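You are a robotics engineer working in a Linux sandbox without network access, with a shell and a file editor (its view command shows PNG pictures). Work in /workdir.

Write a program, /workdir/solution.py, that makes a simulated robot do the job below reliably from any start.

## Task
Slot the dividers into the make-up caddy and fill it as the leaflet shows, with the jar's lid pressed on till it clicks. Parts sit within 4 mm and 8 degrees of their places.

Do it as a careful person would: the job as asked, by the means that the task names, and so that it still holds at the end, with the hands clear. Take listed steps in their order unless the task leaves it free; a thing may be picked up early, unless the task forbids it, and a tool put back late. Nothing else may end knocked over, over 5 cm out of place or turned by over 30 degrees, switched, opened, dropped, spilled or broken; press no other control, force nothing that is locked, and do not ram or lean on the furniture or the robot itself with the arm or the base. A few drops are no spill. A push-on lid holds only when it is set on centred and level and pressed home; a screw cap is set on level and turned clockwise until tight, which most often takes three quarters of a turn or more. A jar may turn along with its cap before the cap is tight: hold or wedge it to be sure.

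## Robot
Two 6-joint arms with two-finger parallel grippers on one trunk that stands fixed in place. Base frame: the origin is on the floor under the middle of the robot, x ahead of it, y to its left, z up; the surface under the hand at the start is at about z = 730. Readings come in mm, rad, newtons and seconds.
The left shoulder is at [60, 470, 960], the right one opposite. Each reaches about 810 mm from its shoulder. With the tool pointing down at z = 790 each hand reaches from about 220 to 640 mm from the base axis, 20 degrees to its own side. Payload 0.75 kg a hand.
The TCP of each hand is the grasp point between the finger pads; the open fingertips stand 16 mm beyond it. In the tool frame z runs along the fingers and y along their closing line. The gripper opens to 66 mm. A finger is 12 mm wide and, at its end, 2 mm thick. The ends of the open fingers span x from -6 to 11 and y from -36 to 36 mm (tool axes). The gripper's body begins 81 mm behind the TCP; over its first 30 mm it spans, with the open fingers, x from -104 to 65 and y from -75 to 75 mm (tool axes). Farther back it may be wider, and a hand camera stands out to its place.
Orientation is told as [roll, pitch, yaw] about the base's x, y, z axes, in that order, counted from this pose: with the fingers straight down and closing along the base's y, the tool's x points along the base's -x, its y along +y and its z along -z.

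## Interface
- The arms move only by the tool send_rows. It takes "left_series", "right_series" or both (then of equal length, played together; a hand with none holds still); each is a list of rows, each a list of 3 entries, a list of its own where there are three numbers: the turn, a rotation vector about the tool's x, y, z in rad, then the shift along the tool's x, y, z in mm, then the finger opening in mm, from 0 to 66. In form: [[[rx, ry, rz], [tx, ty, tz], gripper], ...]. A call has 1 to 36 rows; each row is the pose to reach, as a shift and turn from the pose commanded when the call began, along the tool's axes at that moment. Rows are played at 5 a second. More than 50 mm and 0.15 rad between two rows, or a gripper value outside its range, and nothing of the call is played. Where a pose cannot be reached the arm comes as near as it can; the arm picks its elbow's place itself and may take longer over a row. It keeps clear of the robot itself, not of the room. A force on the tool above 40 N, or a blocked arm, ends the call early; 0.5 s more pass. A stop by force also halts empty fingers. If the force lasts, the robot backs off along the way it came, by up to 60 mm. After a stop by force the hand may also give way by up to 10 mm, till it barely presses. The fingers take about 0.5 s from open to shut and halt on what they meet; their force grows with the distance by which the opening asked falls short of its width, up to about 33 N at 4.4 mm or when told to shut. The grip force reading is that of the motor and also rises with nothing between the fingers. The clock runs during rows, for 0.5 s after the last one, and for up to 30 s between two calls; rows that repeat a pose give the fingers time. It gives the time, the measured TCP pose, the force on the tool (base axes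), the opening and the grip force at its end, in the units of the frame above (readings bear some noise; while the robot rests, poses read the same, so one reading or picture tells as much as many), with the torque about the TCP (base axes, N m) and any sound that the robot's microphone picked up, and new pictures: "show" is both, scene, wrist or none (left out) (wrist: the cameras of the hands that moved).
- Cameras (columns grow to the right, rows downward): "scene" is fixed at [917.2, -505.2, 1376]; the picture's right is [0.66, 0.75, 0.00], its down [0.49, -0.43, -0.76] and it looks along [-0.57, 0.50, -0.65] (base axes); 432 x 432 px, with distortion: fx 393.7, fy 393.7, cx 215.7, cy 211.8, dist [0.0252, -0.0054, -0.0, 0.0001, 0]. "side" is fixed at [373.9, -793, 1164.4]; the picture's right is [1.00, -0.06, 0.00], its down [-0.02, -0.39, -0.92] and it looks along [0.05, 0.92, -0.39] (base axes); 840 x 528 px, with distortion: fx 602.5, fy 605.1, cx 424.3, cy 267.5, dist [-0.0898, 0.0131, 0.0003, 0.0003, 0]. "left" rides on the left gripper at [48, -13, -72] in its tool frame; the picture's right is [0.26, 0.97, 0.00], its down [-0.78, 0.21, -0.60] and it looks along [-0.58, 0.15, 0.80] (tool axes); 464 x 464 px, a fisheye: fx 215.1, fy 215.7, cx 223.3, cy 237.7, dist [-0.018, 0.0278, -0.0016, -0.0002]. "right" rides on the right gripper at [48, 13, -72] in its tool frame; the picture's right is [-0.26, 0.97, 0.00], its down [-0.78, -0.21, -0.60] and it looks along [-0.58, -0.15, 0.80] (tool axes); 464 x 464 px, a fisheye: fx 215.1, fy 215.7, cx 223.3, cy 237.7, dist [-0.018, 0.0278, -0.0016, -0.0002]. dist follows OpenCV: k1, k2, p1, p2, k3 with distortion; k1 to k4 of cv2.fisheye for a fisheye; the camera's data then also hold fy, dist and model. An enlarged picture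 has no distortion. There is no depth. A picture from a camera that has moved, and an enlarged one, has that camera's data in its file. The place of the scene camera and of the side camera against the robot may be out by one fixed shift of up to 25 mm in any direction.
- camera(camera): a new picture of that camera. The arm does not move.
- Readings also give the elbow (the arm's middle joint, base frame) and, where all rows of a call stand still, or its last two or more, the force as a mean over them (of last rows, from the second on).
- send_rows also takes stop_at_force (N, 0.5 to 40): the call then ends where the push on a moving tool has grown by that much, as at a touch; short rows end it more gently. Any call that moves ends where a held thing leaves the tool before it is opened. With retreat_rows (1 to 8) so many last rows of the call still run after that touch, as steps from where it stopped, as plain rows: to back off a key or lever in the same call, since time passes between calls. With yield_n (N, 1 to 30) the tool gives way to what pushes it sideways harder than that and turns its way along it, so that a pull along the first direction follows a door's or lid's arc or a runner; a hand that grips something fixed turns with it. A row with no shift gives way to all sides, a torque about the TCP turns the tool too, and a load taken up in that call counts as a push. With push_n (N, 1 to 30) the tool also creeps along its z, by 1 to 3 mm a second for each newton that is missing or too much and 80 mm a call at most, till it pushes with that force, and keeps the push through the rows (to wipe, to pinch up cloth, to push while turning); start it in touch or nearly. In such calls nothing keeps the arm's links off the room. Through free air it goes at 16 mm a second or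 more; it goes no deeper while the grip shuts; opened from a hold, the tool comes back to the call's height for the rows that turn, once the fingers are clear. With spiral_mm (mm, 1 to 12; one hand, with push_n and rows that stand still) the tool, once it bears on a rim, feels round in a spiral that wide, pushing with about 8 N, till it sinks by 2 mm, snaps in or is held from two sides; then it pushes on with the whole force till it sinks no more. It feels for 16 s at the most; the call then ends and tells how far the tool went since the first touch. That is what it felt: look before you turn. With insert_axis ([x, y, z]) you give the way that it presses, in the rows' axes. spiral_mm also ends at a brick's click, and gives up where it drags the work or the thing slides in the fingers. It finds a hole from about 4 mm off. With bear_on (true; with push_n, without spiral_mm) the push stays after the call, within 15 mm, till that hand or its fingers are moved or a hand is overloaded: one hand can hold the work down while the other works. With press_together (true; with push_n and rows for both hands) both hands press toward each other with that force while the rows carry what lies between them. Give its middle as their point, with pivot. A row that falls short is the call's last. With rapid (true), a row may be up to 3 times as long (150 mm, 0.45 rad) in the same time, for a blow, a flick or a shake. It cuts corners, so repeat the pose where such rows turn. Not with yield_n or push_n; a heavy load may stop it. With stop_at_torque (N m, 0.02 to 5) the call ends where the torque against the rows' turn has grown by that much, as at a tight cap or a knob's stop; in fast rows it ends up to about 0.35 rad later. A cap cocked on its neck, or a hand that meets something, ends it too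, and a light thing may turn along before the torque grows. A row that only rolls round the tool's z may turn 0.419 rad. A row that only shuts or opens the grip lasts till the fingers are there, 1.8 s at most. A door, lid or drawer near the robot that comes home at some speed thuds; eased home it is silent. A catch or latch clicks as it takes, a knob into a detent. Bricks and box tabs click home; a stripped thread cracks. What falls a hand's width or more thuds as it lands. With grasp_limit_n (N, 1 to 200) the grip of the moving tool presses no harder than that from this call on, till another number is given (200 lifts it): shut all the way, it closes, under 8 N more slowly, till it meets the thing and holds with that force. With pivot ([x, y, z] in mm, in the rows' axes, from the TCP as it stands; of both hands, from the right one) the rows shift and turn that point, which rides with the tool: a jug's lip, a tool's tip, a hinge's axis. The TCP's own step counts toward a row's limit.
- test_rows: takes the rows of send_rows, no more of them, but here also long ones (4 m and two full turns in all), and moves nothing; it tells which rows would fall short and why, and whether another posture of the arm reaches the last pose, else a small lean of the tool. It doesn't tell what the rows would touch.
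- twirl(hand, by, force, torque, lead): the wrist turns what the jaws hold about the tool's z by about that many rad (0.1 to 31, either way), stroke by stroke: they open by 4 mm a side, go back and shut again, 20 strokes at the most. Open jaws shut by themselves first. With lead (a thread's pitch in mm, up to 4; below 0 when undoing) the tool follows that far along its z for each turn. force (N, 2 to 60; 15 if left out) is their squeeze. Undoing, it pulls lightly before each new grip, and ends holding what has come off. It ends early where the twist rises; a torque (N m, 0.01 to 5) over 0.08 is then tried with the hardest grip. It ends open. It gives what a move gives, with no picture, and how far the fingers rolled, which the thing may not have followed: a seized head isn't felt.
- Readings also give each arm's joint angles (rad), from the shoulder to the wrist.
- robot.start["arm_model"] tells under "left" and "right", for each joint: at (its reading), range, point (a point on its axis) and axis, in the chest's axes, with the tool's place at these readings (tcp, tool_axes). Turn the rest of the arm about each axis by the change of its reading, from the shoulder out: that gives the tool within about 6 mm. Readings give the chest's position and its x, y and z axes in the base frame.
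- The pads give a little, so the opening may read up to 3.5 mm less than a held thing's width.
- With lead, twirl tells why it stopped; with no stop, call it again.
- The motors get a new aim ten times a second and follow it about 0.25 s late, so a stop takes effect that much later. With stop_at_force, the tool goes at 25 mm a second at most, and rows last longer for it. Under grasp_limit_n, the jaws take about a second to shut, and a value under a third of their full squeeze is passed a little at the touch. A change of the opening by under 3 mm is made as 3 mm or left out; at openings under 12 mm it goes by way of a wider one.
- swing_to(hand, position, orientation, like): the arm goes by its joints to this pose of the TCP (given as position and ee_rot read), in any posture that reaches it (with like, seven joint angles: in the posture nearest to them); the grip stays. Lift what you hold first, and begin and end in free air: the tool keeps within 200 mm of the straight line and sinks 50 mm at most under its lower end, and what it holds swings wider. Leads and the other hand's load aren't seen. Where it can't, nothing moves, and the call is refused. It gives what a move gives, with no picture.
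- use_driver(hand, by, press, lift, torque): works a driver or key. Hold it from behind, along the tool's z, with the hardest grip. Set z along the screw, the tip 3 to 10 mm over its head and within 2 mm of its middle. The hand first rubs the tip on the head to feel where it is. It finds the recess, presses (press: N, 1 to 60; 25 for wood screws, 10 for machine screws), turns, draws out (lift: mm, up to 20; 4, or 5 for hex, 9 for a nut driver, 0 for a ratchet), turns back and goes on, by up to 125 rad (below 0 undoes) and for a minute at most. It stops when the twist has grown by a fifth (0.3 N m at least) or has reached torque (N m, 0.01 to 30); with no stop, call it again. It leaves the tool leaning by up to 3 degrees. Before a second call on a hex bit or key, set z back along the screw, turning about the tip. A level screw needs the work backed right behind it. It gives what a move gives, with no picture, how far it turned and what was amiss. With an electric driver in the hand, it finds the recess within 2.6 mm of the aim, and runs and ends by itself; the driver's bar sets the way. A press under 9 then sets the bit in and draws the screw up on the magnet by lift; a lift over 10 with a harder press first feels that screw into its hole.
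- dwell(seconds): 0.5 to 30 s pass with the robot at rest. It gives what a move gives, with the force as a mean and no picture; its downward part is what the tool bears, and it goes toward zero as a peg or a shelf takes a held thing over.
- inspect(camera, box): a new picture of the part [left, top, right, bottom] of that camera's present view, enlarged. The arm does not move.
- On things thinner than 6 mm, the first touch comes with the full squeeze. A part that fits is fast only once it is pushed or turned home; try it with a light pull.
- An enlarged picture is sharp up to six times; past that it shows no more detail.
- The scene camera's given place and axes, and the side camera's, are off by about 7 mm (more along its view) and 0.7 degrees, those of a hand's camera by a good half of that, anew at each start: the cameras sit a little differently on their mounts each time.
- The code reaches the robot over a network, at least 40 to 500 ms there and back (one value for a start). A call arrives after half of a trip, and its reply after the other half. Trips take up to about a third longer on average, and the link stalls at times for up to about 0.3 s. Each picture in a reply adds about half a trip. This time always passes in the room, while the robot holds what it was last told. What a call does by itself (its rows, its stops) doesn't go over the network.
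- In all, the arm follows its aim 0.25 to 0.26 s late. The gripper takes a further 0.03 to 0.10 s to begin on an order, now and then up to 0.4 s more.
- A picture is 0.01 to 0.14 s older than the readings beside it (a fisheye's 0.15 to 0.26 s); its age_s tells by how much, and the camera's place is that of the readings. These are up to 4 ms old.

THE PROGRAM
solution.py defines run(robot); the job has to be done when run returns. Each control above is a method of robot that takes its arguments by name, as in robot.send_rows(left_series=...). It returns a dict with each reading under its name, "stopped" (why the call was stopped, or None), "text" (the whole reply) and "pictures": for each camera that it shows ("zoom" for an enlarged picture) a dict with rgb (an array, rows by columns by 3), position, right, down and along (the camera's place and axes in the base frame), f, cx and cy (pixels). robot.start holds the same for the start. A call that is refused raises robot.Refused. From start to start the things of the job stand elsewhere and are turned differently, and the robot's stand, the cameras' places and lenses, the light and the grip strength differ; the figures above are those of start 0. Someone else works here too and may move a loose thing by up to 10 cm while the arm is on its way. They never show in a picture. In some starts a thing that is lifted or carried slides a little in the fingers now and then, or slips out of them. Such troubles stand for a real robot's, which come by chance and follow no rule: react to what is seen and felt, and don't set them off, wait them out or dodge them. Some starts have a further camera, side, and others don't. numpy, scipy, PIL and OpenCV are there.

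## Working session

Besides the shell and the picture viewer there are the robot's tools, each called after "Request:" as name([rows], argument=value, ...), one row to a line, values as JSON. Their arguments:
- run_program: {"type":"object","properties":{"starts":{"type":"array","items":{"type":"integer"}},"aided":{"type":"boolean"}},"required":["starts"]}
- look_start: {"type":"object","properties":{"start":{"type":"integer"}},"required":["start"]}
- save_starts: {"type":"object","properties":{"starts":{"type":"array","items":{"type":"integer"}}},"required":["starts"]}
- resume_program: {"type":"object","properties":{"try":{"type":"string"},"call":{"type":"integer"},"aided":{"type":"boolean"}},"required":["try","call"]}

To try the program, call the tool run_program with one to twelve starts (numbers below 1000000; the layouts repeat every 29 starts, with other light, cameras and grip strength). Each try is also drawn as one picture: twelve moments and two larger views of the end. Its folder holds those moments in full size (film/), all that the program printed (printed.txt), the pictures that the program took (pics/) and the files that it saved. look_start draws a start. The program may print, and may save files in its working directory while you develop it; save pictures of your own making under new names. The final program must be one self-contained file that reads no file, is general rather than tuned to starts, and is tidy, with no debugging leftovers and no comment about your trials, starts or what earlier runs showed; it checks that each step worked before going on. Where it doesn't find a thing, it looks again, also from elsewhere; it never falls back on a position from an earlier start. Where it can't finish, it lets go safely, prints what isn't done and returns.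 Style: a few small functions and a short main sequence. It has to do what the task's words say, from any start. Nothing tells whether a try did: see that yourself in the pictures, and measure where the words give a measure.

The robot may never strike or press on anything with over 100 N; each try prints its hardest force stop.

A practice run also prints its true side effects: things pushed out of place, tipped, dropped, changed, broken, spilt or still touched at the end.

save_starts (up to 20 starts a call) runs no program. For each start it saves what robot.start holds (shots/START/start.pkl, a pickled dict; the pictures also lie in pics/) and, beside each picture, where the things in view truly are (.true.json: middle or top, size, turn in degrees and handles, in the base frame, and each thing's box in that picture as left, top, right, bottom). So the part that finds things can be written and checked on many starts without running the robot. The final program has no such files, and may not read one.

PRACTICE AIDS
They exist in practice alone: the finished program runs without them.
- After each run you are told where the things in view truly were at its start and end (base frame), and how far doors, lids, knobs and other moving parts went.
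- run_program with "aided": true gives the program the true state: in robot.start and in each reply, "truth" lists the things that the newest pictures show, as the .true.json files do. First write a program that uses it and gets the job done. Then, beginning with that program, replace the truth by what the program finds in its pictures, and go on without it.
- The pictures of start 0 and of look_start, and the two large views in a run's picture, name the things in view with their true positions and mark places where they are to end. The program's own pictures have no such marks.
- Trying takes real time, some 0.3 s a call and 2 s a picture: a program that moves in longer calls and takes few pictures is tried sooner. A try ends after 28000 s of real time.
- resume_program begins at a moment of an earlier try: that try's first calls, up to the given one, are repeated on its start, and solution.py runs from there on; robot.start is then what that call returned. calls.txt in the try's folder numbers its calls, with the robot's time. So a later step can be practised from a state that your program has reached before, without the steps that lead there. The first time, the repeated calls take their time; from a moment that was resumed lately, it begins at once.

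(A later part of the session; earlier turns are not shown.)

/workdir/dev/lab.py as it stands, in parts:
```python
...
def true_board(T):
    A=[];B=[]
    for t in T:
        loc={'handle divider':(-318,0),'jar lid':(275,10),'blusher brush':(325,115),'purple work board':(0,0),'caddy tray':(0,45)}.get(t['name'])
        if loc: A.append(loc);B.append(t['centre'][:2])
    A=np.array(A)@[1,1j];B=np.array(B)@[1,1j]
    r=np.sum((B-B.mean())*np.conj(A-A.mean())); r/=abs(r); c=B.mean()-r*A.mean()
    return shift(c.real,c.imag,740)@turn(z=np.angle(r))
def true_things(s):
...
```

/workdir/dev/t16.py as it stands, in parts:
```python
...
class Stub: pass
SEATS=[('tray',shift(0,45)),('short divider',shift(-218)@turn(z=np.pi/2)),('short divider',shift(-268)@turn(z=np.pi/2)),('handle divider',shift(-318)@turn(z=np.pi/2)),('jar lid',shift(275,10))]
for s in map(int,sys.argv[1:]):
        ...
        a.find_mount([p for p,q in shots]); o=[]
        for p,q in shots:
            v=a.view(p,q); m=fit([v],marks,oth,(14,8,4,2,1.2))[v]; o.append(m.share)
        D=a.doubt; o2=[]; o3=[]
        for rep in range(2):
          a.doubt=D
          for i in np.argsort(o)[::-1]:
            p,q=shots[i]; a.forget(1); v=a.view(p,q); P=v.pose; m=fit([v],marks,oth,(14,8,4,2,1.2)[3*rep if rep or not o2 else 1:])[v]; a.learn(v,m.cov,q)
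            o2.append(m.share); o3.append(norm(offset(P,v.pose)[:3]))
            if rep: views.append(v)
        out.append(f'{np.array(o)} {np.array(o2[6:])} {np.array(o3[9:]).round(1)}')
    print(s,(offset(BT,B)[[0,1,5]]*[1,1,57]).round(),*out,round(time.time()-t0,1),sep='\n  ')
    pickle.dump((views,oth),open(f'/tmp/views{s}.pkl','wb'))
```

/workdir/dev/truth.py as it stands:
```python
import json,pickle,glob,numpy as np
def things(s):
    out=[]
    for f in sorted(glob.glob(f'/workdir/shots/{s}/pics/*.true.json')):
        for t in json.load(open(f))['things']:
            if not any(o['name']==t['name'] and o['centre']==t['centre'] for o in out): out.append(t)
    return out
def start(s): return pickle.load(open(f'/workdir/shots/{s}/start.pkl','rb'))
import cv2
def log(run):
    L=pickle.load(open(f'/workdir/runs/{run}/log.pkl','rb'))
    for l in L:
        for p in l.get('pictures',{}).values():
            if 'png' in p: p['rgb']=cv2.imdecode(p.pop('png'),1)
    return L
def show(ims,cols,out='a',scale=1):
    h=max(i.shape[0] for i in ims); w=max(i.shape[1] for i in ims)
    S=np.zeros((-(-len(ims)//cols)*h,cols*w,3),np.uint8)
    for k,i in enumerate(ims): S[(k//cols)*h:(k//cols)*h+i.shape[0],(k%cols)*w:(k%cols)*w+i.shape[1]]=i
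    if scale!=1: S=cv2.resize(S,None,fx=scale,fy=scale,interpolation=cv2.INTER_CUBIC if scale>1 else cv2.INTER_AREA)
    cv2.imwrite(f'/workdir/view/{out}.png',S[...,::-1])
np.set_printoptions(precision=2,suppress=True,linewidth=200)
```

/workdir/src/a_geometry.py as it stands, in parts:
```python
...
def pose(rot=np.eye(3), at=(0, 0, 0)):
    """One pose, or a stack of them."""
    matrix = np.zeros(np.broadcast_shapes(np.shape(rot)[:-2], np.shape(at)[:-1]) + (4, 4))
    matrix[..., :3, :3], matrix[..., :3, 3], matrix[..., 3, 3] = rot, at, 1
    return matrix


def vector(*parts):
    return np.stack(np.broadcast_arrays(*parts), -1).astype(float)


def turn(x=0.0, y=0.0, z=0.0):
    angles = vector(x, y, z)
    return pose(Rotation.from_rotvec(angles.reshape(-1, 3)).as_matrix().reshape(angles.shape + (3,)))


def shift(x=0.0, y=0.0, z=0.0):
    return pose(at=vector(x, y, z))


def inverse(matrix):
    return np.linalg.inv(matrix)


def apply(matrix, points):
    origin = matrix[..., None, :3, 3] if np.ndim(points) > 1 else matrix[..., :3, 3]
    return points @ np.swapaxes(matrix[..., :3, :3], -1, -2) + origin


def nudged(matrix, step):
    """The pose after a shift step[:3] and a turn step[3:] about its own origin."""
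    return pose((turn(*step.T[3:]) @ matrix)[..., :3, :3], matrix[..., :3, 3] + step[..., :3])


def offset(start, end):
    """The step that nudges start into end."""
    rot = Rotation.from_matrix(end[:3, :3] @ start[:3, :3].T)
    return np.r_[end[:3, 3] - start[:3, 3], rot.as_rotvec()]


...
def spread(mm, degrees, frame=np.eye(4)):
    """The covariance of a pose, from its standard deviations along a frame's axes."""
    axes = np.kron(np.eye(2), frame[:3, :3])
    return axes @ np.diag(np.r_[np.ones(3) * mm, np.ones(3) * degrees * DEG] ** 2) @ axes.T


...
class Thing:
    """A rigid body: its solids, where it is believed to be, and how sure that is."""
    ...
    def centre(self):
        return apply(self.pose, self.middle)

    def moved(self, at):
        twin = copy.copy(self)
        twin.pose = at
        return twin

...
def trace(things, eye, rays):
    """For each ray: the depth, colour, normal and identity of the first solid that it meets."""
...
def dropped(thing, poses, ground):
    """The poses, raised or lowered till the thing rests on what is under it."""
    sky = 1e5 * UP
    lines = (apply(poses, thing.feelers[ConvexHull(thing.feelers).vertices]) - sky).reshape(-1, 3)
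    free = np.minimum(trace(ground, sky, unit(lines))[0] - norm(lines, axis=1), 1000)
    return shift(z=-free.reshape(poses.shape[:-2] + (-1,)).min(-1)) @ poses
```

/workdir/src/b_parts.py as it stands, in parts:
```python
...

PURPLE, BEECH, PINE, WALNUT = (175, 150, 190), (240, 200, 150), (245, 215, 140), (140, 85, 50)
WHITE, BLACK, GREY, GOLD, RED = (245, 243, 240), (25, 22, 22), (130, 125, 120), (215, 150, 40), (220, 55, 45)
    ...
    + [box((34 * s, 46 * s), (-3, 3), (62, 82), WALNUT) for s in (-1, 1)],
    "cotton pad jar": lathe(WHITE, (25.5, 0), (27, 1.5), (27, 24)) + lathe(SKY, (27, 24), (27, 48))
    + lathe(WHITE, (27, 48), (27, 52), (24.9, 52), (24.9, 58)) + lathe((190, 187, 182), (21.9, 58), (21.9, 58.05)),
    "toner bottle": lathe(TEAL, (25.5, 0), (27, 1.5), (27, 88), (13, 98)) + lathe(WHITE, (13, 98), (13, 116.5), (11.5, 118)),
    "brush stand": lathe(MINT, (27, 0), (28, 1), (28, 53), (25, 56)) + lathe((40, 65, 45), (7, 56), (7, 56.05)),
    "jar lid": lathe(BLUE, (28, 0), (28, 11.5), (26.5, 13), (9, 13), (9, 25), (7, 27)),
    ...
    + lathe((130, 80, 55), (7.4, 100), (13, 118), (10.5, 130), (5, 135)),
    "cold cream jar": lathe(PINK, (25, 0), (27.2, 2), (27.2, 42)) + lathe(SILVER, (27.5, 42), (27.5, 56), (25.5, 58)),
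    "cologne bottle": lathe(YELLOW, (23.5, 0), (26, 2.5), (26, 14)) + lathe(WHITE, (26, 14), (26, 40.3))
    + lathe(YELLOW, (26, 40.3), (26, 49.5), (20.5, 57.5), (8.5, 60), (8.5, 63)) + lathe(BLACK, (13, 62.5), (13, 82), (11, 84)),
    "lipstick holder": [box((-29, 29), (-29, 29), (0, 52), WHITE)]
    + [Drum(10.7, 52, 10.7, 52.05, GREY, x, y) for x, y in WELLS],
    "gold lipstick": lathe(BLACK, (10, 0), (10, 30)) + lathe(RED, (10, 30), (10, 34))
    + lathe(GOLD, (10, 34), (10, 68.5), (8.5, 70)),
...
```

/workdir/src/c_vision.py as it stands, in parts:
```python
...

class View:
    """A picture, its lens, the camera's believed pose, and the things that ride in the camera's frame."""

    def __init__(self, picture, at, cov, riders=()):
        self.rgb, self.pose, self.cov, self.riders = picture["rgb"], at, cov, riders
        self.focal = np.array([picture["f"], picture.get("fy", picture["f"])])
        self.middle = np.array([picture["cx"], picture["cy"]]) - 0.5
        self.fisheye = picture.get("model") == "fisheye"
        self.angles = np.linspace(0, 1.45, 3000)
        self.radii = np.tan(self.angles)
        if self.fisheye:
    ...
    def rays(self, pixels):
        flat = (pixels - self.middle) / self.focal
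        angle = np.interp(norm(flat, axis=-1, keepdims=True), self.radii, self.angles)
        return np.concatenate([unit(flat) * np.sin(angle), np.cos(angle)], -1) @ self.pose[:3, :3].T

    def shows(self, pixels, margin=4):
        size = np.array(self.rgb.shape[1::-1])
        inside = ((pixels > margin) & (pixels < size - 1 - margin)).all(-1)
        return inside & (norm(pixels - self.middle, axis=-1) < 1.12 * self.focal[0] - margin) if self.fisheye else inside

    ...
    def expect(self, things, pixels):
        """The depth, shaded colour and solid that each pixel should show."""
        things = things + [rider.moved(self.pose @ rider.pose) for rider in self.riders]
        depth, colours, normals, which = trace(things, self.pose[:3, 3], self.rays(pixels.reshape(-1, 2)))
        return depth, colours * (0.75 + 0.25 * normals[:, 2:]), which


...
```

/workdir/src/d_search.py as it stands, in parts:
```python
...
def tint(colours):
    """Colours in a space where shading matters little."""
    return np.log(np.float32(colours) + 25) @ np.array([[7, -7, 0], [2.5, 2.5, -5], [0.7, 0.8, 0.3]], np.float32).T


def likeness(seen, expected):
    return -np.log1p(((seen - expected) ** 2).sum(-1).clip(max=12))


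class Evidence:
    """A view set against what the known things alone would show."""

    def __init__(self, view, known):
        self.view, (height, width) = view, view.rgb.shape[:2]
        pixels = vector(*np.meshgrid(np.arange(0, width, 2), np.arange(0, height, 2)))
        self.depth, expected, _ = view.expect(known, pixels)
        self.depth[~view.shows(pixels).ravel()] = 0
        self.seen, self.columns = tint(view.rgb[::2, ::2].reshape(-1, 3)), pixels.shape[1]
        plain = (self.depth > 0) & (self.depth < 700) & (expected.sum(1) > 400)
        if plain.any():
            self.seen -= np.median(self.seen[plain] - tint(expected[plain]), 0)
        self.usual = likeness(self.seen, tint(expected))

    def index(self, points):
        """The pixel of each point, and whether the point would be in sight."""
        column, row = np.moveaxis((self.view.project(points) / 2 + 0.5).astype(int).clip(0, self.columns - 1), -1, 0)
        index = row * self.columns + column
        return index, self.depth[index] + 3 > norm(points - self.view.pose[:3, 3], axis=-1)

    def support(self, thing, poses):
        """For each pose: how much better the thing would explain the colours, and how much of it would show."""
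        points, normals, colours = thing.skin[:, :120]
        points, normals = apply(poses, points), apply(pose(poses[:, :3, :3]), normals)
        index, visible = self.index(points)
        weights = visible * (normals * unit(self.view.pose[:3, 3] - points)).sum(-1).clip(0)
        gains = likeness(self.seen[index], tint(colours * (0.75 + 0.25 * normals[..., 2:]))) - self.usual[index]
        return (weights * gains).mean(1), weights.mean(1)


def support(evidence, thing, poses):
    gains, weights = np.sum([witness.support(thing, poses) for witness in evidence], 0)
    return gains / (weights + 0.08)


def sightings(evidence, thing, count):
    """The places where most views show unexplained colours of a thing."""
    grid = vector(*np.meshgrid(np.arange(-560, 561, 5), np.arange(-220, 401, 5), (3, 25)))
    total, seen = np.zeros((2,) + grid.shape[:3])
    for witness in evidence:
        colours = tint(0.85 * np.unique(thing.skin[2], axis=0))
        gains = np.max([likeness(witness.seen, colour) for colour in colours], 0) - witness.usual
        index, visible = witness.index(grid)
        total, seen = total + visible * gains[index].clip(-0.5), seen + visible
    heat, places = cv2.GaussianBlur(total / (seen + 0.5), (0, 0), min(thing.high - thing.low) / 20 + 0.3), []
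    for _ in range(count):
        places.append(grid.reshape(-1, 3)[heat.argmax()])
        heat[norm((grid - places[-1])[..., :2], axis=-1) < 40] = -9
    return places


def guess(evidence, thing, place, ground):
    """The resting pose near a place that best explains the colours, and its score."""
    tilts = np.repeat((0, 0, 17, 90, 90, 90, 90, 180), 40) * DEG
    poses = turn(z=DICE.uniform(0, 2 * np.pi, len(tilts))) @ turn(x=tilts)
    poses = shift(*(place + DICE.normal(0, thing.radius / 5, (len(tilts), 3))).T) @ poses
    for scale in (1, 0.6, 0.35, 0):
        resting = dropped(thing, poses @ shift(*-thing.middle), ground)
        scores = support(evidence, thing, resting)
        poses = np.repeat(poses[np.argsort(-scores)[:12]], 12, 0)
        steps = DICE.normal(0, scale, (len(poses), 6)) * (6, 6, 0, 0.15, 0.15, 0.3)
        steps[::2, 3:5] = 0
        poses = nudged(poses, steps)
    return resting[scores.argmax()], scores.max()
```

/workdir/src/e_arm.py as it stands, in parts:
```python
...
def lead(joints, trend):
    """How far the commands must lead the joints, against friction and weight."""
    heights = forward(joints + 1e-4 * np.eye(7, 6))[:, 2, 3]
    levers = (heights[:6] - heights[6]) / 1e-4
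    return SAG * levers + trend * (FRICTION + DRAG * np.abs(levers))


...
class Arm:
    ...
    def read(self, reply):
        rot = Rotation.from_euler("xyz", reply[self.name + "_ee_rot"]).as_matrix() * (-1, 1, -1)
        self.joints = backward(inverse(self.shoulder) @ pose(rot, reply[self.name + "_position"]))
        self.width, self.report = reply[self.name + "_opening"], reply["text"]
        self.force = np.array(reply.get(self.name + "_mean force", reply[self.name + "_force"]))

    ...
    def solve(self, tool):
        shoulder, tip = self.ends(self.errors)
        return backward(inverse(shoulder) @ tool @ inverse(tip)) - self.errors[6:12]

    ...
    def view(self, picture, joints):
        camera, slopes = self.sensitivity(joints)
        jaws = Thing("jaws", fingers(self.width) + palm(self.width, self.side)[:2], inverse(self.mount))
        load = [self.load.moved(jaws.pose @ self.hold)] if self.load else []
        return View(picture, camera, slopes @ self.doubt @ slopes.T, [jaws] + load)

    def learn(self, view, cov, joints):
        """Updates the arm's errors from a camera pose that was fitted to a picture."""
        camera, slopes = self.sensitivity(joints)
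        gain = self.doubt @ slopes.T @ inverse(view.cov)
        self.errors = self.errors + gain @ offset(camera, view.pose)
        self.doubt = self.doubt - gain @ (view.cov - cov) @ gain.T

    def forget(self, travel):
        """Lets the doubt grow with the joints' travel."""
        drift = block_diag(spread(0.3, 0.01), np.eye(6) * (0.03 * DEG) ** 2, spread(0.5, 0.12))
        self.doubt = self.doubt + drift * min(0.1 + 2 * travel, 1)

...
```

```bash
cd /workdir && cat >> src/d_search.py <<'E'


def tilt(at):
    return np.arccos(np.clip(at[2, 2], -1, 1))


def upright(at):
    return pose(at=at[:3, 3]) @ turn(z=np.arctan2(at[1, 0], at[0, 0]))


def refine(views, thing, known):
    """Fits a resting thing to its edges in the nearest views."""
    views = sorted(views, key=lambda view: norm(view.pose[:3, 3] - thing.centre()))[:7]
    thing.cov = spread(4, 8)
    match = fit(views, [thing], known, (5, 2.5, 1.2))[thing]
    if tilt(thing.pose) < 6 * DEG:
        thing.pose, thing.cov = dropped(thing, upright(thing.pose), known), spread((2, 2, 0.1), (0.1, 0.1, 3))
        match = fit(views, [thing], known, (2.5, 1.2))[thing]
    return match


def search(views, things, known):
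    """Looks for things anywhere on the table. Returns those that it found."""
    evidence, found = [Evidence(view, known) for view in views], []
    for thing in things:
        guesses = [guess(evidence, thing, place, known + found) for place in sightings(evidence, thing, 3)]
        options = []
        for at, score in sorted(guesses, key=lambda option: -option[1])[:2]:
            twin = thing.moved(at)
            match = refine(views, twin, known + found)
            options.append((support(evidence, twin, twin.pose[None])[0], match.share, twin.pose, score))
        thing.dbg = options
        colours, edges, at, _ = max(options, key=lambda option: option[0] * option[1])
        if colours > 0.2 and edges > 0.4:
            thing.pose = at
            found.append(thing)
            for witness in evidence:
                witness.explain(thing)
    return found
E
python - <<'E'
p='/workdir/src/d_search.py'; s=open(p).read()
a=s.index('    def __init__(self, view, known):'); b=s.index('    def index(self')
s=s[:a]+'''    def __init__(self, view, known):
        self.view, self.columns = view, len(view.rgb) // 2
        self.pixels = vector(*np.meshgrid(*[2 * np.arange(self.columns)] * 2)).reshape(-1, 2)
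        self.depth, expected, _ = view.expect(known, self.pixels)
        self.depth[~view.shows(self.pixels)] = 0
        self.seen = tint(view.rgb[::2, ::2].reshape(-1, 3))
        plain = (self.depth > 0) & (expected.sum(1) > 400)
        if plain.any():
            self.seen -= np.median(self.seen[plain] - tint(expected[plain]), 0)
        self.usual = likeness(self.seen, tint(expected))

    def explain(self, thing):
        depth = self.view.expect([thing], self.pixels)[0]
        self.usual[depth < self.depth] = 0
        self.depth = np.minimum(depth, self.depth)

'''+s[b:]
open(p,'w').write(s)
p='/workdir/dev/t16.py'; s=open(p).read()
a=s.index("        for p,q in shots:\n            v=a.view"); b=s.index("        out.append")
s=s[:a]+'''        D=a.doubt; o2=[]; o3=[]
        for rep in range(2):
          for p,q in shots:
            a.forget(1); a.doubt=a.doubt+(1-rep)*D*.1; v=a.view(p,q); P=v.pose; m=fit([v],marks,oth,(14,8,4,2,1.2)[2*rep:])[v]; a.learn(v,m.cov,q)
            o2.append(m.share); o3.append(norm(offset(P,v.pose)[:3])); v.cov=m.cov*4
            if rep: views.append(v)
'''+s[b:]
open(p,'w').write(s)
E
cd dev; python t16.py 3 4 7 9 12 16 18 19 20 21 24 27 | grep -A2 '^9 '
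cat > t17.py <<'E'
from lab import *
SEATS=[('tray',shift(0,45)),('short divider',shift(-218)@turn(z=np.pi/2)),('short divider',shift(-268)@turn(z=np.pi/2)),('handle divider',shift(-318)@turn(z=np.pi/2)),('blusher brush',shift(325,115))]
for s in map(int,sys.argv[1:]):
    views,oth=pickle.load(open(f'/tmp/views{s}.pkl','rb')); T=truth.things(s); Bi=inverse(true_board(T))
    known=oth+[Thing('board',SHAPES['board'])]+[Thing(n,SHAPES[n],p) for n,p in SEATS]
    th=[Thing(n,SHAPES[n]) for n in ['leaflet','toner bottle','brush stand','jar lid','cold cream jar','cologne bottle','lipstick holder','cotton pad jar']+['gold lipstick']*4]
    t0=time.time(); f=search(views,th,known); out=[]
    for t in th:
        c=[x for x in T if x['name']==t.name]; d=' '.join('%.2f/%.2f'%o[:2] for o in t.dbg).replace('0.','.')
        if t not in f: out.append(f'{t.name[:4]} MISSING {d}'); continue
        if not c: out.append(f'leaf {t.pose[:3,3].round()} {d}'); continue
        x=min(c,key=lambda x:norm(apply(Bi,x['centre'])-t.centre())); e=norm(apply(Bi,x['centre'])-t.centre()); et=tilt(t.pose)/DEG-x['tilt']
        out.append(f"{t.name[:4]} {'BAD ' if e>3 or abs(et)>4 else ''}{e:.1f},{et:.0f} {d}")
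    print(s,round(time.time()-t0),' | '.join(out))
E
python t17.py 3 12 21 24
```

```text
3 16 leaf [-86. 395. -25.] 1.07/.27 1.19/.58 | tone MISSING -.73/.22 -.76/.21 | brus BAD 11.6,85 1.07/.44 1.10/.44 | jar  0.8,0 1.07/.94 .78/.93 | cold MISSING .56/.14 .54/.14 | colo MISSING -.08/.32 -.09/.29 | lips MISSING 1.07/.24 .65/.26 | cott MISSING .85/.08 .79/.26 | gold MISSING .28/.25 -.01/.48 | gold MISSING .17/.50 .03/.28 | gold BAD 453.0,64 .36/.49 .04/.57 | gold 1.0,0 .60/.83 .66/.54
12 17 leaf MISSING 1.19/.15 1.19/.34 | tone MISSING -.47/.13 -.46/.08 | brus MISSING .74/.33 .62/.34 | jar  0.9,0 .76/.94 .59/.35 | cold MISSING .76/.14 .69/.13 | colo MISSING .08/.11 .08/.11 | lips MISSING 1.37/.20 1.34/.27 | cott MISSING 1.14/.15 1.10/.12 | gold MISSING .02/.34 -.49/.28 | gold 1.8,-1 .29/.83 -.07/.26 | gold 1.2,0 .77/.82 .49/.81 | gold 0.7,-1 .64/.81 .20/.31
21 17 leaf MISSING 1.17/.27 1.16/.16 | tone MISSING -.85/.14 -.94/.12 | brus 0.6,0 1.09/.96 1.07/.96 | jar  0.8,0 1.05/.88 .49/.42 | cold MISSING .49/.20 .44/.10 | colo MISSING .08/.13 -.19/.20 | lips MISSING .82/.28 .98/.16 | cott BAD 221.6,110 .80/.55 .74/.28 | gold BAD 456.8,73 .62/.50 .68/.43 | gold 1.1,0 .62/.76 .63/.23 | gold 0.5,0 .73/.85 .60/.28 | gold BAD 315.1,175 .59/.45 .17/.17
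24 17 leaf [-148.  478.  250.] 1.20/.23 1.15/.52 | tone MISSING -.87/.13 -.90/.23 | brus 1.3,-2 1.50/.93 1.38/.92 | jar  MISSING 1.35/.32 .51/.28 | cold MISSING .53/.22 .13/.25 | colo MISSING .13/.19 .01/.22 | lips BAD 1.8,160 .93/.83 .47/.20 | cott MISSING .64/.33 .34/.15 | gold MISSING .53/.31 .26/.18 | gold BAD 251.5,169 .37/.44 .69/.49 | gold MISSING .15/.26 .21/.27 | gold MISSING .15/.28 .10/.25
```

```bash
cd /workdir/dev && cat > t18.py <<'E'
from lab import *
SEATS=[('tray',shift(0,45)),('short divider',shift(-218)@turn(z=np.pi/2)),('short divider',shift(-268)@turn(z=np.pi/2)),('handle divider',shift(-318)@turn(z=np.pi/2)),('blusher brush',shift(325,115))]
# learn typical colours per solid colour from truth
D={}
for s in (3,4,7,9,12,16,18,19,20,21,24,27):
    views,oth=pickle.load(open(f'/tmp/views{s}.pkl','rb')); TT,_=true_things(s); Bi=inverse(TT[0].pose)
    for t in TT: t.pose=Bi@t.pose
    for v in views[::2]:
        e=Evidence(v,oth+TT); depth,col,nor,which=trace(oth+TT+[r.moved(v.pose@r.pose) for r in v.riders],v.pose[:3,3],v.rays(e.pixels))
        W=which.reshape(232,232); core=((W==np.roll(W,1,0))&(W==np.roll(W,-1,0))&(W==np.roll(W,1,1))&(W==np.roll(W,-1,1))).ravel()&(e.depth>0)
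        for t in oth+TT:
            for so in t.solids:
                m=core&(which==id(so))
                for top in (0,1): D.setdefault((t.name,so.colour,top),[]).append(e.seen[m&((nor[:,2]>.5)==top)][::1 if m.sum()<500 else 10])
M=np.array([[7, -7, 0], [2.5, 2.5, -5], [0.7, 0.8, 0.3]])
for k,v in D.items():
    v=np.vstack(v)
    if len(v)>30: print(k,len(v),(np.exp(np.linalg.solve(M,np.median(v,0)))-25).round(),'err',np.median(v,0)-tint(np.array(k[1])*(.75+.25*k[2])),'sd',(np.percentile(v,84,0)-np.percentile(v,16,0))/2)
E
python t18.py
```

```text
('table', (240, 200, 150), 1) 68071 [241. 199. 152.] err [ 0.04 -0.06  0.  ] sd [0.44 0.6  0.2 ]
('trunk', (60, 60, 60), 0) 4251 [59. 48. 46.] err [0.99 0.49 0.16] sd [0.63 0.87 0.97]
('trunk', (60, 60, 60), 1) 4305 [68. 60. 63.] err [0.59 0.03 0.08] sd [0.4  0.29 0.8 ]
('board', (175, 150, 190), 1) 42527 [172. 149. 186.] err [-0.07  0.04 -0.02] sd [0.13 0.14 0.36]
('board', (215, 150, 95), 0) 751 [114.  72.  49.] err [ 0.41 -0.27 -0.57] sd [0.22 0.31 0.32]
('board', (215, 150, 95), 1) 414 [216. 167. 124.] err [-0.59 -0.85  0.14] sd [0.28 0.26 0.24]
('tray', (225, 190, 115), 1) 12285 [247. 211. 150.] err [-0.05 -0.69  0.2 ] sd [0.28 0.5  0.19]
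('tray', (245, 215, 140), 0) 17362 [136.  97.  58.] err [ 1.14  0.53 -0.66] sd [0.66 1.01 0.58]
('tray', (245, 215, 140), 1) 10378 [252. 221. 173.] err [ 0.02 -0.78  0.09] sd [0.25 0.41 0.17]
('short divider', (140, 85, 50), 0) 10298 [81. 46. 31.] err [ 0.13 -0.47 -0.35] sd [0.43 0.51 0.8 ]
('short divider', (140, 85, 50), 1) 3390 [186. 136. 107.] err [-0.94 -1.27  0.65] sd [0.29 0.31 0.34]
('handle divider', (140, 85, 50), 0) 8081 [93. 52. 32.] err [ 0.29 -0.1  -0.21] sd [0.4  0.51 0.71]
('handle divider', (140, 85, 50), 1) 1863 [187. 132.  99.] err [-0.72 -0.99  0.61] sd [0.27 0.29 0.31]
('lipstick holder', (245, 243, 240), 0) 3070 [235. 222. 227.] err [ 0.33 -0.05  0.36] sd [0.11 0.12 0.21]
('lipstick holder', (245, 243, 240), 1) 2513 [264. 253. 264.] err [ 0.2  -0.18  0.1 ] sd [0.18 0.19 0.12]
('lipstick holder', (130, 125, 120), 1) 2329 [112. 104. 100.] err [ 0.2   0.05 -0.25] sd [0.15 0.13 0.47]
('gold lipstick', (25, 22, 22), 0) 5312 [15. 10. 16.] err [ 0.65 -0.55 -0.21] sd [0.54 0.56 0.45]
('gold lipstick', (215, 150, 40), 0) 9996 [131.  77.  31.] err [ 0.82 -1.3  -0.36] sd [0.43 1.41 0.34]
('gold lipstick', (215, 150, 40), 1) 10114 [201. 154.  59.] err [-0.59 -1.39  0.06] sd [0.9  2.31 0.74]
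('blusher brush', (245, 165, 180), 0) 268 [212. 135. 148.] err [0.36 0.1  0.17] sd [0.39 0.19 0.22]
('blusher brush', (200, 95, 35), 0) 141 [135.  73.  68.] err [-0.8  -3.14  0.13] sd [0.37 0.51 0.23]
('blusher brush', (130, 80, 55), 0) 384 [85. 52. 41.] err [-0.05 -0.54 -0.16] sd [0.52 0.4  0.49]
('blusher brush', (130, 80, 55), 1) 1171 [110.  71.  57.] err [-0.32 -0.69 -0.16] sd [0.28 0.25 0.34]
('cotton pad jar', (245, 243, 240), 0) 784 [158. 142. 148.] err [ 0.6  -0.03 -0.31] sd [0.3  0.23 0.49]
('cotton pad jar', (245, 243, 240), 1) 84 [262. 253. 263.] err [ 0.19 -0.17  0.1 ] sd [0.1  0.14 0.13]
('cotton pad jar', (175, 205, 235), 0) 1142 [120. 136. 162.] err [ 0.2  -0.09 -0.16] sd [0.26 0.3  0.48]
('cotton pad jar', (190, 187, 182), 1) 5496 [220. 210. 211.] err [ 0.21 -0.06  0.21] sd [0.13 0.14 0.35]
('cold cream jar', (245, 165, 180), 0) 1693 [138.  77.  93.] err [ 0.9  -0.04 -0.57] sd [0.34 0.2  0.54]
('cold cream jar', (205, 200, 200), 0) 255 [121.  95. 122.] err [ 1.22 -0.58 -0.49] sd [0.41 0.96 0.29]
('cold cream jar', (205, 200, 200), 1) 10078 [245. 235. 243.] err [ 0.1  -0.12  0.28] sd [0.15 0.16 0.29]
('jar lid', (75, 140, 210), 0) 63 [16. 35. 78.] err [ 0.66 -0.75 -1.26] sd [1.46 0.7  0.3 ]
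('jar lid', (75, 140, 210), 1) 5945 [114. 173. 239.] err [1.04 0.68 0.41] sd [0.5  0.48 0.22]
('brush stand', (175, 220, 180), 0) 1973 [ 96. 112. 101.] err [ 0.45 -0.24 -0.51] sd [0.49 0.31 0.58]
('brush stand', (175, 220, 180), 1) 3112 [202. 228. 211.] err [ 0.68 -0.31  0.16] sd [0.53 0.17 0.17]
('brush stand', (40, 65, 45), 1) 98 [11. 24. 14.] err [ 0.23 -0.04 -1.08] sd [0.68 0.24 0.44]
('toner bottle', (35, 165, 160), 0) 3121 [ 65. 124. 131.] err [3.98 1.03 0.42] sd [2.09 0.77 0.55]
('toner bottle', (35, 165, 160), 1) 1244 [ 81. 198. 203.] err [2.86 0.79 0.59] sd [1.67 0.61 0.32]
('toner bottle', (245, 243, 240), 0) 220 [240. 234. 237.] err [ 0.11 -0.08  0.42] sd [0.2  0.18 0.19]
('toner bottle', (245, 243, 240), 1) 400 [276. 269. 279.] err [ 0.11 -0.19  0.19] sd [0.11 0.15 0.19]
('cologne bottle', (255, 205, 65), 0) 43 [140.  82.  26.] err [ 1.72 -0.12 -0.72] sd [0.56 1.1  0.49]
('cologne bottle', (255, 205, 65), 1) 861 [251. 198.  76.] err [ 0.1  -0.68 -0.  ] sd [0.64 0.77 0.36]
('cologne bottle', (245, 243, 240), 0) 604 [195. 170. 156.] err [ 0.82  0.6  -0.05] sd [0.29 0.31 0.27]
('cologne bottle', (25, 22, 22), 0) 218 [29. 17. 14.] err [1.41 0.91 0.14] sd [0.79 1.55 0.43]
('cologne bottle', (25, 22, 22), 1) 841 [61. 59. 61.] err [-0.19 -0.21  1.02] sd [0.29 0.21 0.62]
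```

```bash
cd /workdir && python - <<'E'
p='/workdir/src/b_parts.py'; s=open(p).read()
a=s.index('PURPLE, BEECH'); b=s.index('WELLS =')
s=s[:a]+'''PURPLE, BEECH, PINE, WALNUT = (172, 149, 186), (240, 200, 150), (240, 195, 130), (160, 100, 68)
WHITE, BLACK, GREY, GOLD, RED = (255, 245, 248), (28, 24, 26), (112, 105, 100), (210, 140, 50), (220, 55, 45)
MINT, TEAL, YELLOW, PINK = (188, 215, 196), (80, 192, 198), (250, 195, 70), (235, 140, 160)
BLUE, SKY, COPPER, SILVER = (108, 168, 235), (185, 208, 245), (205, 110, 75), (235, 226, 232)
'''+s[b:]
s=s.replace('(190, 187, 182)','(218, 210, 210)').replace('(225, 190, 115)','(245, 210, 148)')
open(p,'w').write(s)
p='/workdir/src/c_vision.py'; s=open(p).read()
s=s.replace('colours * (0.75 + 0.25 * normals[:, 2:])','shaded(colours, normals)').replace('''

class View''','''

def shaded(colours, normals):
    return colours * (0.62 + 0.38 * normals[..., 2:])


class View''')
open(p,'w').write(s)
p='/workdir/src/d_search.py'; s=open(p).read()
s=s.replace('''    return np.log(np.float32(colours) + 25) @ np.array([[7, -7, 0], [2.5, 2.5, -5], [0.7, 0.8, 0.3]], np.float32).T''','''    red, green, blue = np.moveaxis(np.float32(colours), -1, 0)
    total = red + green + blue + 75
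    return np.stack([20 * (red - green) / total, 6 * (red + green - 2 * blue) / total, 1.8 * np.log(total)], -1)''')
s=s.replace('colours * (0.75 + 0.25 * normals[..., 2:])','shaded(colours, normals)')
s=s.replace('''        self.usual = likeness(self.seen, tint(expected))
''','''        self.usual = np.where(self.depth < np.inf, likeness(self.seen, tint(expected)), -0.5)
''').replace('''        depth = self.view.expect([thing], self.pixels)[0]
        self.usual[depth < self.depth] = 0
        self.depth = np.minimum(depth, self.depth)
''','''        depth, expected, _ = self.view.expect([thing], self.pixels)
        front = depth < self.depth
        self.depth[front], self.usual[front] = depth[front], likeness(self.seen[front], tint(expected[front])).clip(-0.7)
''')
s=s.replace('''    grid = vector(*np.meshgrid(np.arange(-560, 561, 5), np.arange(-220, 401, 5), (3, 25)))''','''    width = min(thing.high - thing.low)
    grid = vector(*np.meshgrid(np.arange(-560, 561, 5), np.arange(-200, 451, 5), (width / 2 - 5, thing.middle[2])))''').replace('min(thing.high - thing.low) / 20','width / 20')
s=s.replace('''40) * DEG
''','''40) * DEG * (thing.name != "leaflet")
''').replace('''        scores = support(evidence, thing, resting)
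''','''        scores = support(evidence, thing, resting) + 0.1 * (resting[:, 2, 2] > 0.999) + 0.05 * resting[:, 2, 2]
''').replace('''(6, 6, 0, 0.15, 0.15, 0.3)''','''(thing.radius / 8, thing.radius / 8, 0, 0.15, 0.15, 0.3)''')
open(p,'w').write(s)
E
cd dev; python t17.py 3 12 21 24
```

```text
3 19 leaf [-94. 276. -10.] .47/.25 .38/.81 | tone 1.1,0 .97/.54 1.00/.98 | brus 1.1,-2 1.18/.94 1.14/.94 | jar  0.9,0 1.69/.95 1.68/.95 | cold 0.4,0 .60/.67 -.38/.17 | colo 1.4,1 .47/.69 -.44/.21 | lips 0.4,0 .38/.82 .06/.18 | cott 0.4,0 .39/.82 -1.00/.08 | gold 0.7,0 .77/.78 .72/.76 | gold 1.0,0 .78/.79 -.32/.08 | gold MISSING -.07/.18 -.39/.39 | gold MISSING -.22/.08 .16/.42
12 18 leaf MISSING .46/.29 .48/.38 | tone 0.4,0 1.05/.79 -.64/.08 | brus MISSING 1.00/.33 .47/.17 | jar  0.9,0 1.47/.94 1.48/.94 | cold MISSING .24/.32 .28/.33 | colo MISSING -.22/.18 -.16/.11 | lips MISSING 1.07/.23 .97/.19 | cott MISSING .91/.15 .87/.09 | gold 0.7,0 .73/.78 .67/.84 | gold 0.4,0 .61/.88 .67/.80 | gold 1.8,-1 .51/.80 .37/.76 | gold 2.2,-1 .66/.78 -.08/.27
21 19 leaf MISSING .34/.26 .35/.24 | tone 1.2,-2 1.09/.89 1.41/.52 | brus 0.5,0 1.23/.93 1.23/.95 | jar  0.7,0 1.28/.89 1.40/.35 | cold MISSING .27/.28 .16/.12 | colo 1.3,0 .63/.66 -.24/.28 | lips MISSING .65/.23 .78/.30 | cott MISSING .48/.10 .62/.23 | gold 0.8,0 1.08/.85 .57/.75 | gold 0.9,0 .91/.85 .71/.73 | gold 0.5,0 .72/.82 .66/.75 | gold 1.5,0 .75/.73 .07/.17
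24 19 leaf [-74. 265. -10.] .45/.89 .43/.47 | tone 1.2,0 1.07/.89 -1.24/.21 | brus 1.0,-0 1.38/.94 1.34/.94 | jar  0.6,0 1.78/.84 1.69/.84 | cold MISSING .18/.26 -.55/.25 | colo MISSING -.20/.20 -.82/.29 | lips 0.5,1 .82/.90 -.28/.24 | cott MISSING -.27/.26 -.18/.22 | gold 1.0,0 .75/.70 .78/.78 | gold 0.7,0 .89/.67 .47/.38 | gold 0.2,0 .83/.78 .30/.41 | gold 0.5,0 .83/.82 -.26/.24
```

```bash
cd /workdir/dev && cat > t19.py <<'E'
from lab import *
SEATS=[('tray',shift(0,45)),('short divider',shift(-218)@turn(z=np.pi/2)),('short divider',shift(-268)@turn(z=np.pi/2)),('handle divider',shift(-318)@turn(z=np.pi/2)),('blusher brush',shift(325,115))]
s=24
views,oth=pickle.load(open(f'/tmp/views{s}.pkl','rb'))
known=oth+[Thing('board',SHAPES['board'])]+[Thing(n,SHAPES[n],p) for n,p in SEATS]
known+=search(views,[Thing('leaflet',SHAPES['leaflet'])],known)
ev=[Evidence(v,known) for v in views]
for n in ('cold cream jar','cologne bottle','cotton pad jar'): print(n,sightings(ev,Thing(n,SHAPES[n]),6))
ims=[]
for e in ev: ims+=[e.view.rgb[::2,::2],np.repeat((-e.usual*(e.depth>0)*99).astype(np.uint8).reshape(232,232,1),3,2)]
show(ims,6)
E
python t19.py
```

```text
cold cream jar [array([-60., 190.,  29.]), array([-175.,  180.,   29.]), array([-285. ,  360. ,   22.5]), array([115. , 395. ,  22.5]), array([ 60., 285.,  29.]), array([-285. ,  320. ,   22.5])]
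cologne bottle [array([-60., 180.,  42.]), array([ 60., 275.,  42.]), array([-285.,  360.,   21.]), array([-170.,  175.,   42.]), array([115., 400.,  21.]), array([385.,  15.,  21.])]
cotton pad jar [array([-60.  , 190.  ,  29.02]), array([-175.  ,  175.  ,   29.02]), array([-285.,  360.,   22.]), array([115., 400.,  22.]), array([-40.  , 155.  ,  29.02]), array([-285.  ,  320.  ,   29.02])]
```

View /workdir/view/a.png

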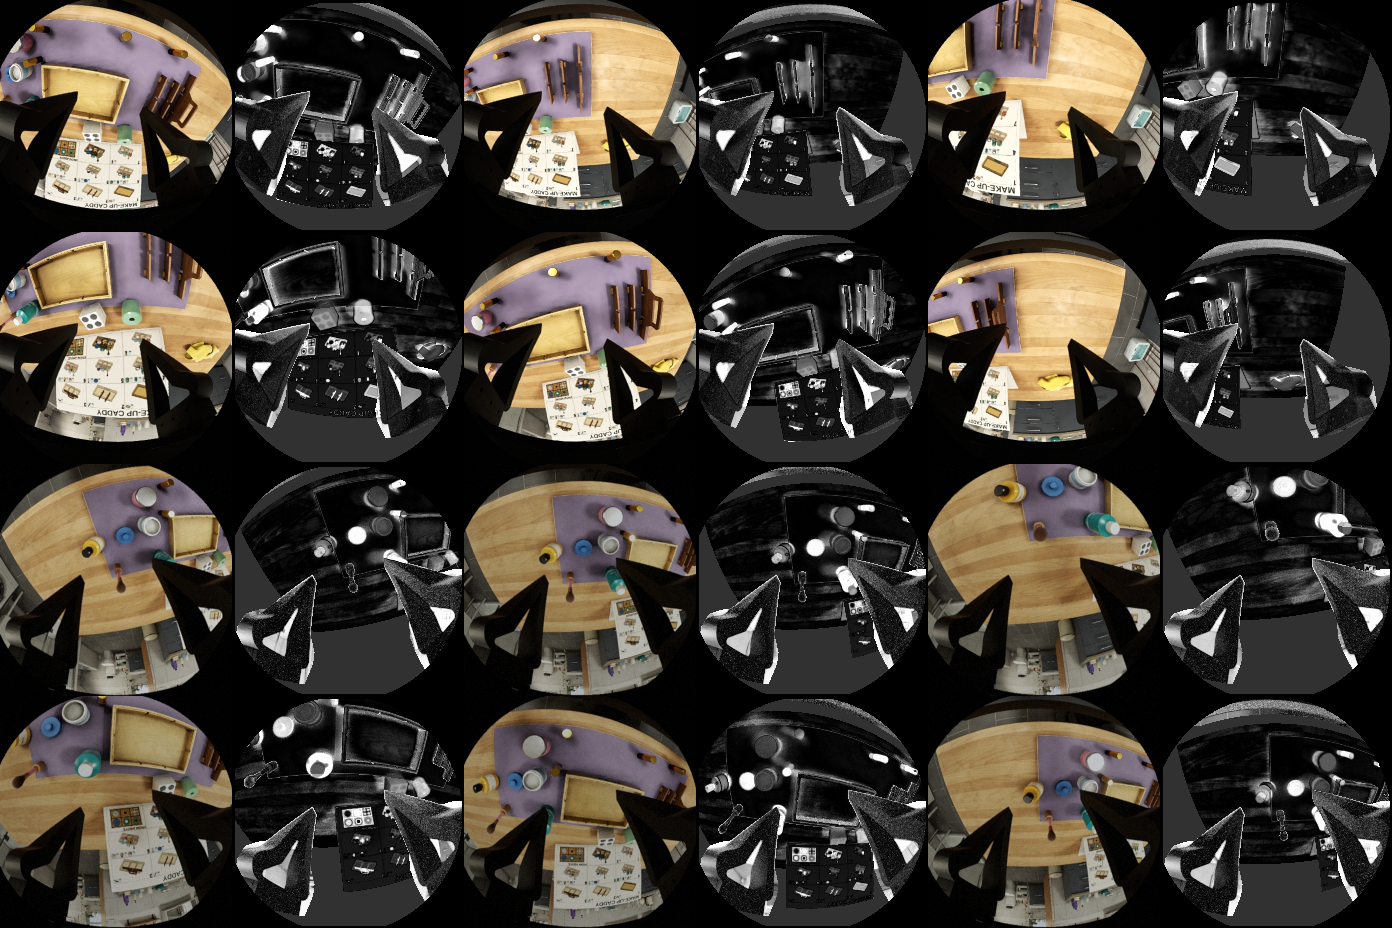

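```bash
cd /workdir && python - <<'E'
p='/workdir/src/d_search.py'; s=open(p).read()
s=s.replace('''    return np.stack([20 * (red - green) / total, 6 * (red + green - 2 * blue) / total, 1.8 * np.log(total)], -1)''','''    return 2 * np.stack([np.arcsinh(13 * (red + blue - 2 * green) / total), np.arcsinh(7 * (red - blue) / total),
                         np.log(total)], -1)''')
a=s.index('def guess('); b=s.index('def tilt(')
s=s[:a]+'''def guesses(evidence, thing, place, ground):
    """Yields ever better resting poses near a place, each with how well it explains the colours."""
    evidence = sorted(evidence, key=lambda one: norm(one.view.pose[:3, 3] - place) - 500 * one.index(place)[1])[:5]
    leans = thing.name != "leaflet"
    tilts = np.repeat((0, 0, 17, 90, 90, 90, 90, 180), 16) * DEG * leans
    poses = turn(z=DICE.uniform(0, 2 * np.pi, len(tilts))) @ turn(x=tilts)
    poses = shift(*(place + DICE.normal(0, thing.radius / 5, (len(tilts), 3))).T) @ poses
    for scale in 0.75 ** np.arange(6):
        resting = dropped(thing, poses @ shift(*-thing.middle), ground)
        scores = support(evidence, thing, resting) + 0.1 * (resting[:, 2, 2] > 0.999) + 0.05 * resting[:, 2, 2]
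        yield scores.max(), resting[scores.argmax()]
        poses = np.repeat(poses[np.argsort(-scores)[:8]], 12, 0)
        steps = DICE.normal(0, scale, (len(poses), 6)) * (thing.radius / 5, thing.radius / 5, 0, 0.2, 0.2, 0.4)
        steps[:, 3:5] *= leans * DICE.integers(0, 2, (len(poses), 1))
        poses = nudged(poses, steps)


'''+s[b:]
s=s.replace('''    thing.cov = spread(4, 8)
    match = fit(views, [thing], known, (5, 2.5, 1.2))[thing]''','''    thing.cov = spread(thing.radius / 8, 8)
    match = fit(views, [thing], known, np.geomspace(3 + thing.radius / 25, 1.2, 4))[thing]''').replace('thing.centre()))[:7]','thing.centre()))[:6]')
s=s.replace('''        guesses = [guess(evidence, thing, place, known + found) for place in sightings(evidence, thing, 3)]
        options = []
        for at, score in sorted(guesses, key=lambda option: -option[1])[:2]:
''','''        leads = [guesses(evidence, thing, place, known + found) for place in sightings(evidence, thing, 8)]
        leads = [list(lead)[-1] for lead in sorted(leads, key=lambda lead: -next(lead)[0])[:3]]
        options = []
        for score, at in sorted(leads, key=lambda lead: -lead[0])[:2]:
''')
open(p,'w').write(s)
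E
cd dev; (python t17.py 3 12 21 24 4 7 > /tmp/a &  python t17.py 9 16 18 19 20 27 >/tmp/b; wait); cat /tmp/a /tmp/b
```

```text
3 17 leaf [-55. 293. -10.] .35/.44 .33/.50 | tone 2.4,-0 1.14/.98 .99/.36 | brus 1.7,-1 1.18/.93 1.20/.94 | jar  0.8,0 1.65/.96 1.68/.96 | cold 0.4,0 1.07/.71 .70/.50 | colo MISSING .67/.30 .14/.04 | lips 0.5,0 1.29/.84 .96/.17 | cott 0.5,0 1.18/.81 .76/.10 | gold 0.6,0 .59/.80 .60/.81 | gold 1.0,0 .66/.73 .54/.45 | gold BAD 441.3,59 .57/.44 .20/.25 | gold BAD 239.0,168 .64/.57 .05/.22
12 17 leaf [-89. 270. -10.] .41/.85 .41/.86 | tone 0.5,0 1.30/.79 1.29/.80 | brus 1.0,0 1.62/.87 1.61/.86 | jar  0.8,0 1.61/.94 1.58/.96 | cold 0.8,0 .76/.60 .46/.47 | colo 0.7,0 .49/.70 .04/.17 | lips 0.8,0 1.22/.79 1.20/.80 | cott 0.8,0 1.02/.66 1.03/.68 | gold 1.2,-0 .55/.77 .41/.74 | gold 1.4,-0 .51/.76 .63/.82 | gold 0.7,0 .49/.79 .43/.86 | gold 0.4,0 .37/.86 .30/.33
21 17 leaf [  7. 262. -10.] .27/.34 .29/.94 | tone 1.4,-1 .53/.93 .64/.47 | brus 0.4,0 1.65/.94 1.56/.94 | jar  0.9,0 1.25/.91 1.22/.92 | cold 0.8,0 .94/.73 .16/.52 | colo 1.2,0 .94/.64 .25/.28 | lips 0.4,0 1.20/.92 1.12/.53 | cott 1.0,0 1.25/.81 1.18/.80 | gold 0.3,0 .68/.87 .66/.86 | gold 1.1,0 .89/.86 .71/.82 | gold 0.8,0 .74/.86 .70/.74 | gold 0.7,0 .64/.73 .14/.33
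24 18 leaf [-74. 265. -10.] .29/.89 .26/.43 | tone 1.3,0 1.52/.88 1.32/.87 | brus 0.9,0 1.21/.94 1.28/.96 | jar  0.5,0 1.30/.89 1.35/.89 | cold 1.1,0 .94/.78 1.02/.79 | colo 1.2,0 .60/.73 .36/.23 | lips BAD 2.1,74 .70/.23 .82/.40 | cott 0.7,0 1.21/.80 1.13/.81 | gold 0.6,0 .59/.84 .61/.77 | gold 0.3,0 .64/.79 .55/.77 | gold 1.1,0 .60/.77 .47/.65 | gold 0.7,0 .43/.68 .26/.36
4 18 leaf [-90. 236. -10.] .47/.41 .55/.88 | tone 1.7,0 1.15/.82 1.18/.80 | brus 0.6,0 1.51/.85 1.56/.85 | jar  0.6,0 1.35/.96 -.29/.24 | cold 1.1,0 .79/.71 .77/.76 | colo 2.5,0 .28/.70 -.01/.15 | lips 1.5,2 .94/.36 .88/.84 | cott 0.5,0 1.07/.70 1.09/.71 | gold 1.2,0 .29/.67 .47/.80 | gold 0.6,0 .48/.78 .47/.70 | gold 0.5,0 .56/.68 .46/.75 | gold 0.1,0 .31/.81 -.12/.39
7 17 leaf MISSING .22/.38 .24/.31 | tone 2.8,-1 1.57/.92 1.21/.57 | brus 0.5,0 1.54/.94 1.54/.94 | jar  0.7,0 1.59/.95 1.65/.95 | cold BAD 181.4,0 .49/.51 .66/.31 | colo 0.6,0 1.16/.71 -.11/.22 | lips 0.4,0 1.13/.89 .97/.18 | cott MISSING .92/.24 .87/.14 | gold 0.5,0 .55/.88 .62/.90 | gold 0.4,0 .83/.86 .56/.73 | gold 1.2,0 .66/.76 .51/.95 | gold BAD 11.7,-26 .35/.62 .12/.38
9 17 leaf [244. 314. -20.] .25/.54 .35/.37 | tone 0.4,0 1.42/.86 -.39/.19 | brus 0.2,0 2.05/.90 2.03/.90 | jar  0.6,0 1.75/.95 1.73/.96 | cold 0.2,0 1.07/.75 .90/.52 | colo MISSING .75/.32 .71/.33 | lips 0.7,0 1.23/.80 .93/.21 | cott 0.2,0 1.20/.81 .61/.23 | gold 0.7,0 .58/.80 .39/.80 | gold 0.1,0 .77/.77 .59/.86 | gold 0.9,0 .58/.86 .51/.80 | gold 0.7,0 .45/.77 .50/.51
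16 17 leaf [ 50. 275. -10.] .35/.94 .35/.94 | tone 1.4,0 1.45/.86 1.46/.88 | brus 2.1,-1 1.18/.91 1.26/.90 | jar  1.0,0 1.53/.94 1.57/.94 | cold 0.4,0 1.00/.76 .47/.46 | colo 0.8,0 .72/.68 .51/.13 | lips 0.1,0 1.31/.85 1.31/.85 | cott 0.5,0 1.22/.81 1.23/.81 | gold 1.0,0 .96/.85 .90/.86 | gold 0.7,0 .80/.86 .75/.78 | gold 0.1,0 .78/.78 .53/.75 | gold 0.4,0 .63/.73 .45/.43
18 17 leaf [118. 278. -10.] .37/.67 .36/.94 | tone BAD 26.2,-2 .91/.54 .82/.57 | brus MISSING .84/.37 .93/.30 | jar  0.9,0 1.33/.93 1.31/.92 | cold 0.1,0 .67/.66 .53/.38 | colo 1.2,0 .86/.72 .14/.27 | lips MISSING .70/.23 .50/.37 | cott 1.3,0 1.14/.67 1.05/.36 | gold 0.9,0 .50/.88 .30/.85 | gold 1.2,1 .61/.84 .63/.89 | gold 0.5,0 .54/.87 .38/.89 | gold 1.0,0 .21/.28 .21/.88
19 17 leaf [-80. 239. -10.] .42/.91 .41/.92 | tone 1.8,-0 1.60/.97 1.11/.67 | brus BAD 2.7,149 1.18/.92 1.00/.93 | jar  0.8,0 1.66/.97 1.68/.96 | cold 1.3,0 1.07/.72 .70/.72 | colo 0.9,0 .10/.28 .59/.67 | lips 1.1,0 1.18/.88 1.12/.43 | cott 0.8,0 1.31/.81 1.30/.83 | gold 0.9,0 .58/.75 .62/.82 | gold 0.9,0 .65/.75 .52/.73 | gold 1.5,0 .39/.75 -.03/.32 | gold 0.3,0 .55/.82 .12/.43
20 17 leaf [ 50. 295. -10.] .17/.71 .26/.47 | tone 0.6,0 .90/.58 1.22/.96 | brus 0.6,0 1.40/.91 1.38/.91 | jar  0.7,0 1.63/.93 1.61/.92 | cold 1.0,0 .82/.78 .41/.35 | colo 1.0,0 1.10/.61 .56/.29 | lips 0.6,0 1.25/.82 .62/.24 | cott 0.2,0 1.24/.82 .72/.10 | gold 0.4,0 .64/.72 .45/.79 | gold 0.7,0 .69/.80 .47/.79 | gold 0.5,0 .56/.82 .37/.78 | gold 0.5,0 .40/.84 .42/.41
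27 15 leaf MISSING -.12/.47 .18/.36 | tone 0.8,0 1.54/.88 -.73/.17 | brus 0.7,0 1.71/.85 1.70/.86 | jar  0.8,0 1.72/.92 1.74/.93 | cold BAD 92.2,0 .57/.54 .74/.31 | colo MISSING .23/.15 .08/.24 | lips 0.7,0 1.23/.85 .90/.29 | cott MISSING .74/.26 .82/.28 | gold 0.5,0 .52/.83 .64/.85 | gold 0.4,0 .61/.82 .63/.79 | gold 0.5,0 .37/.82 .29/.34 | gold BAD 271.3,175 .55/.53 .09/.44
```

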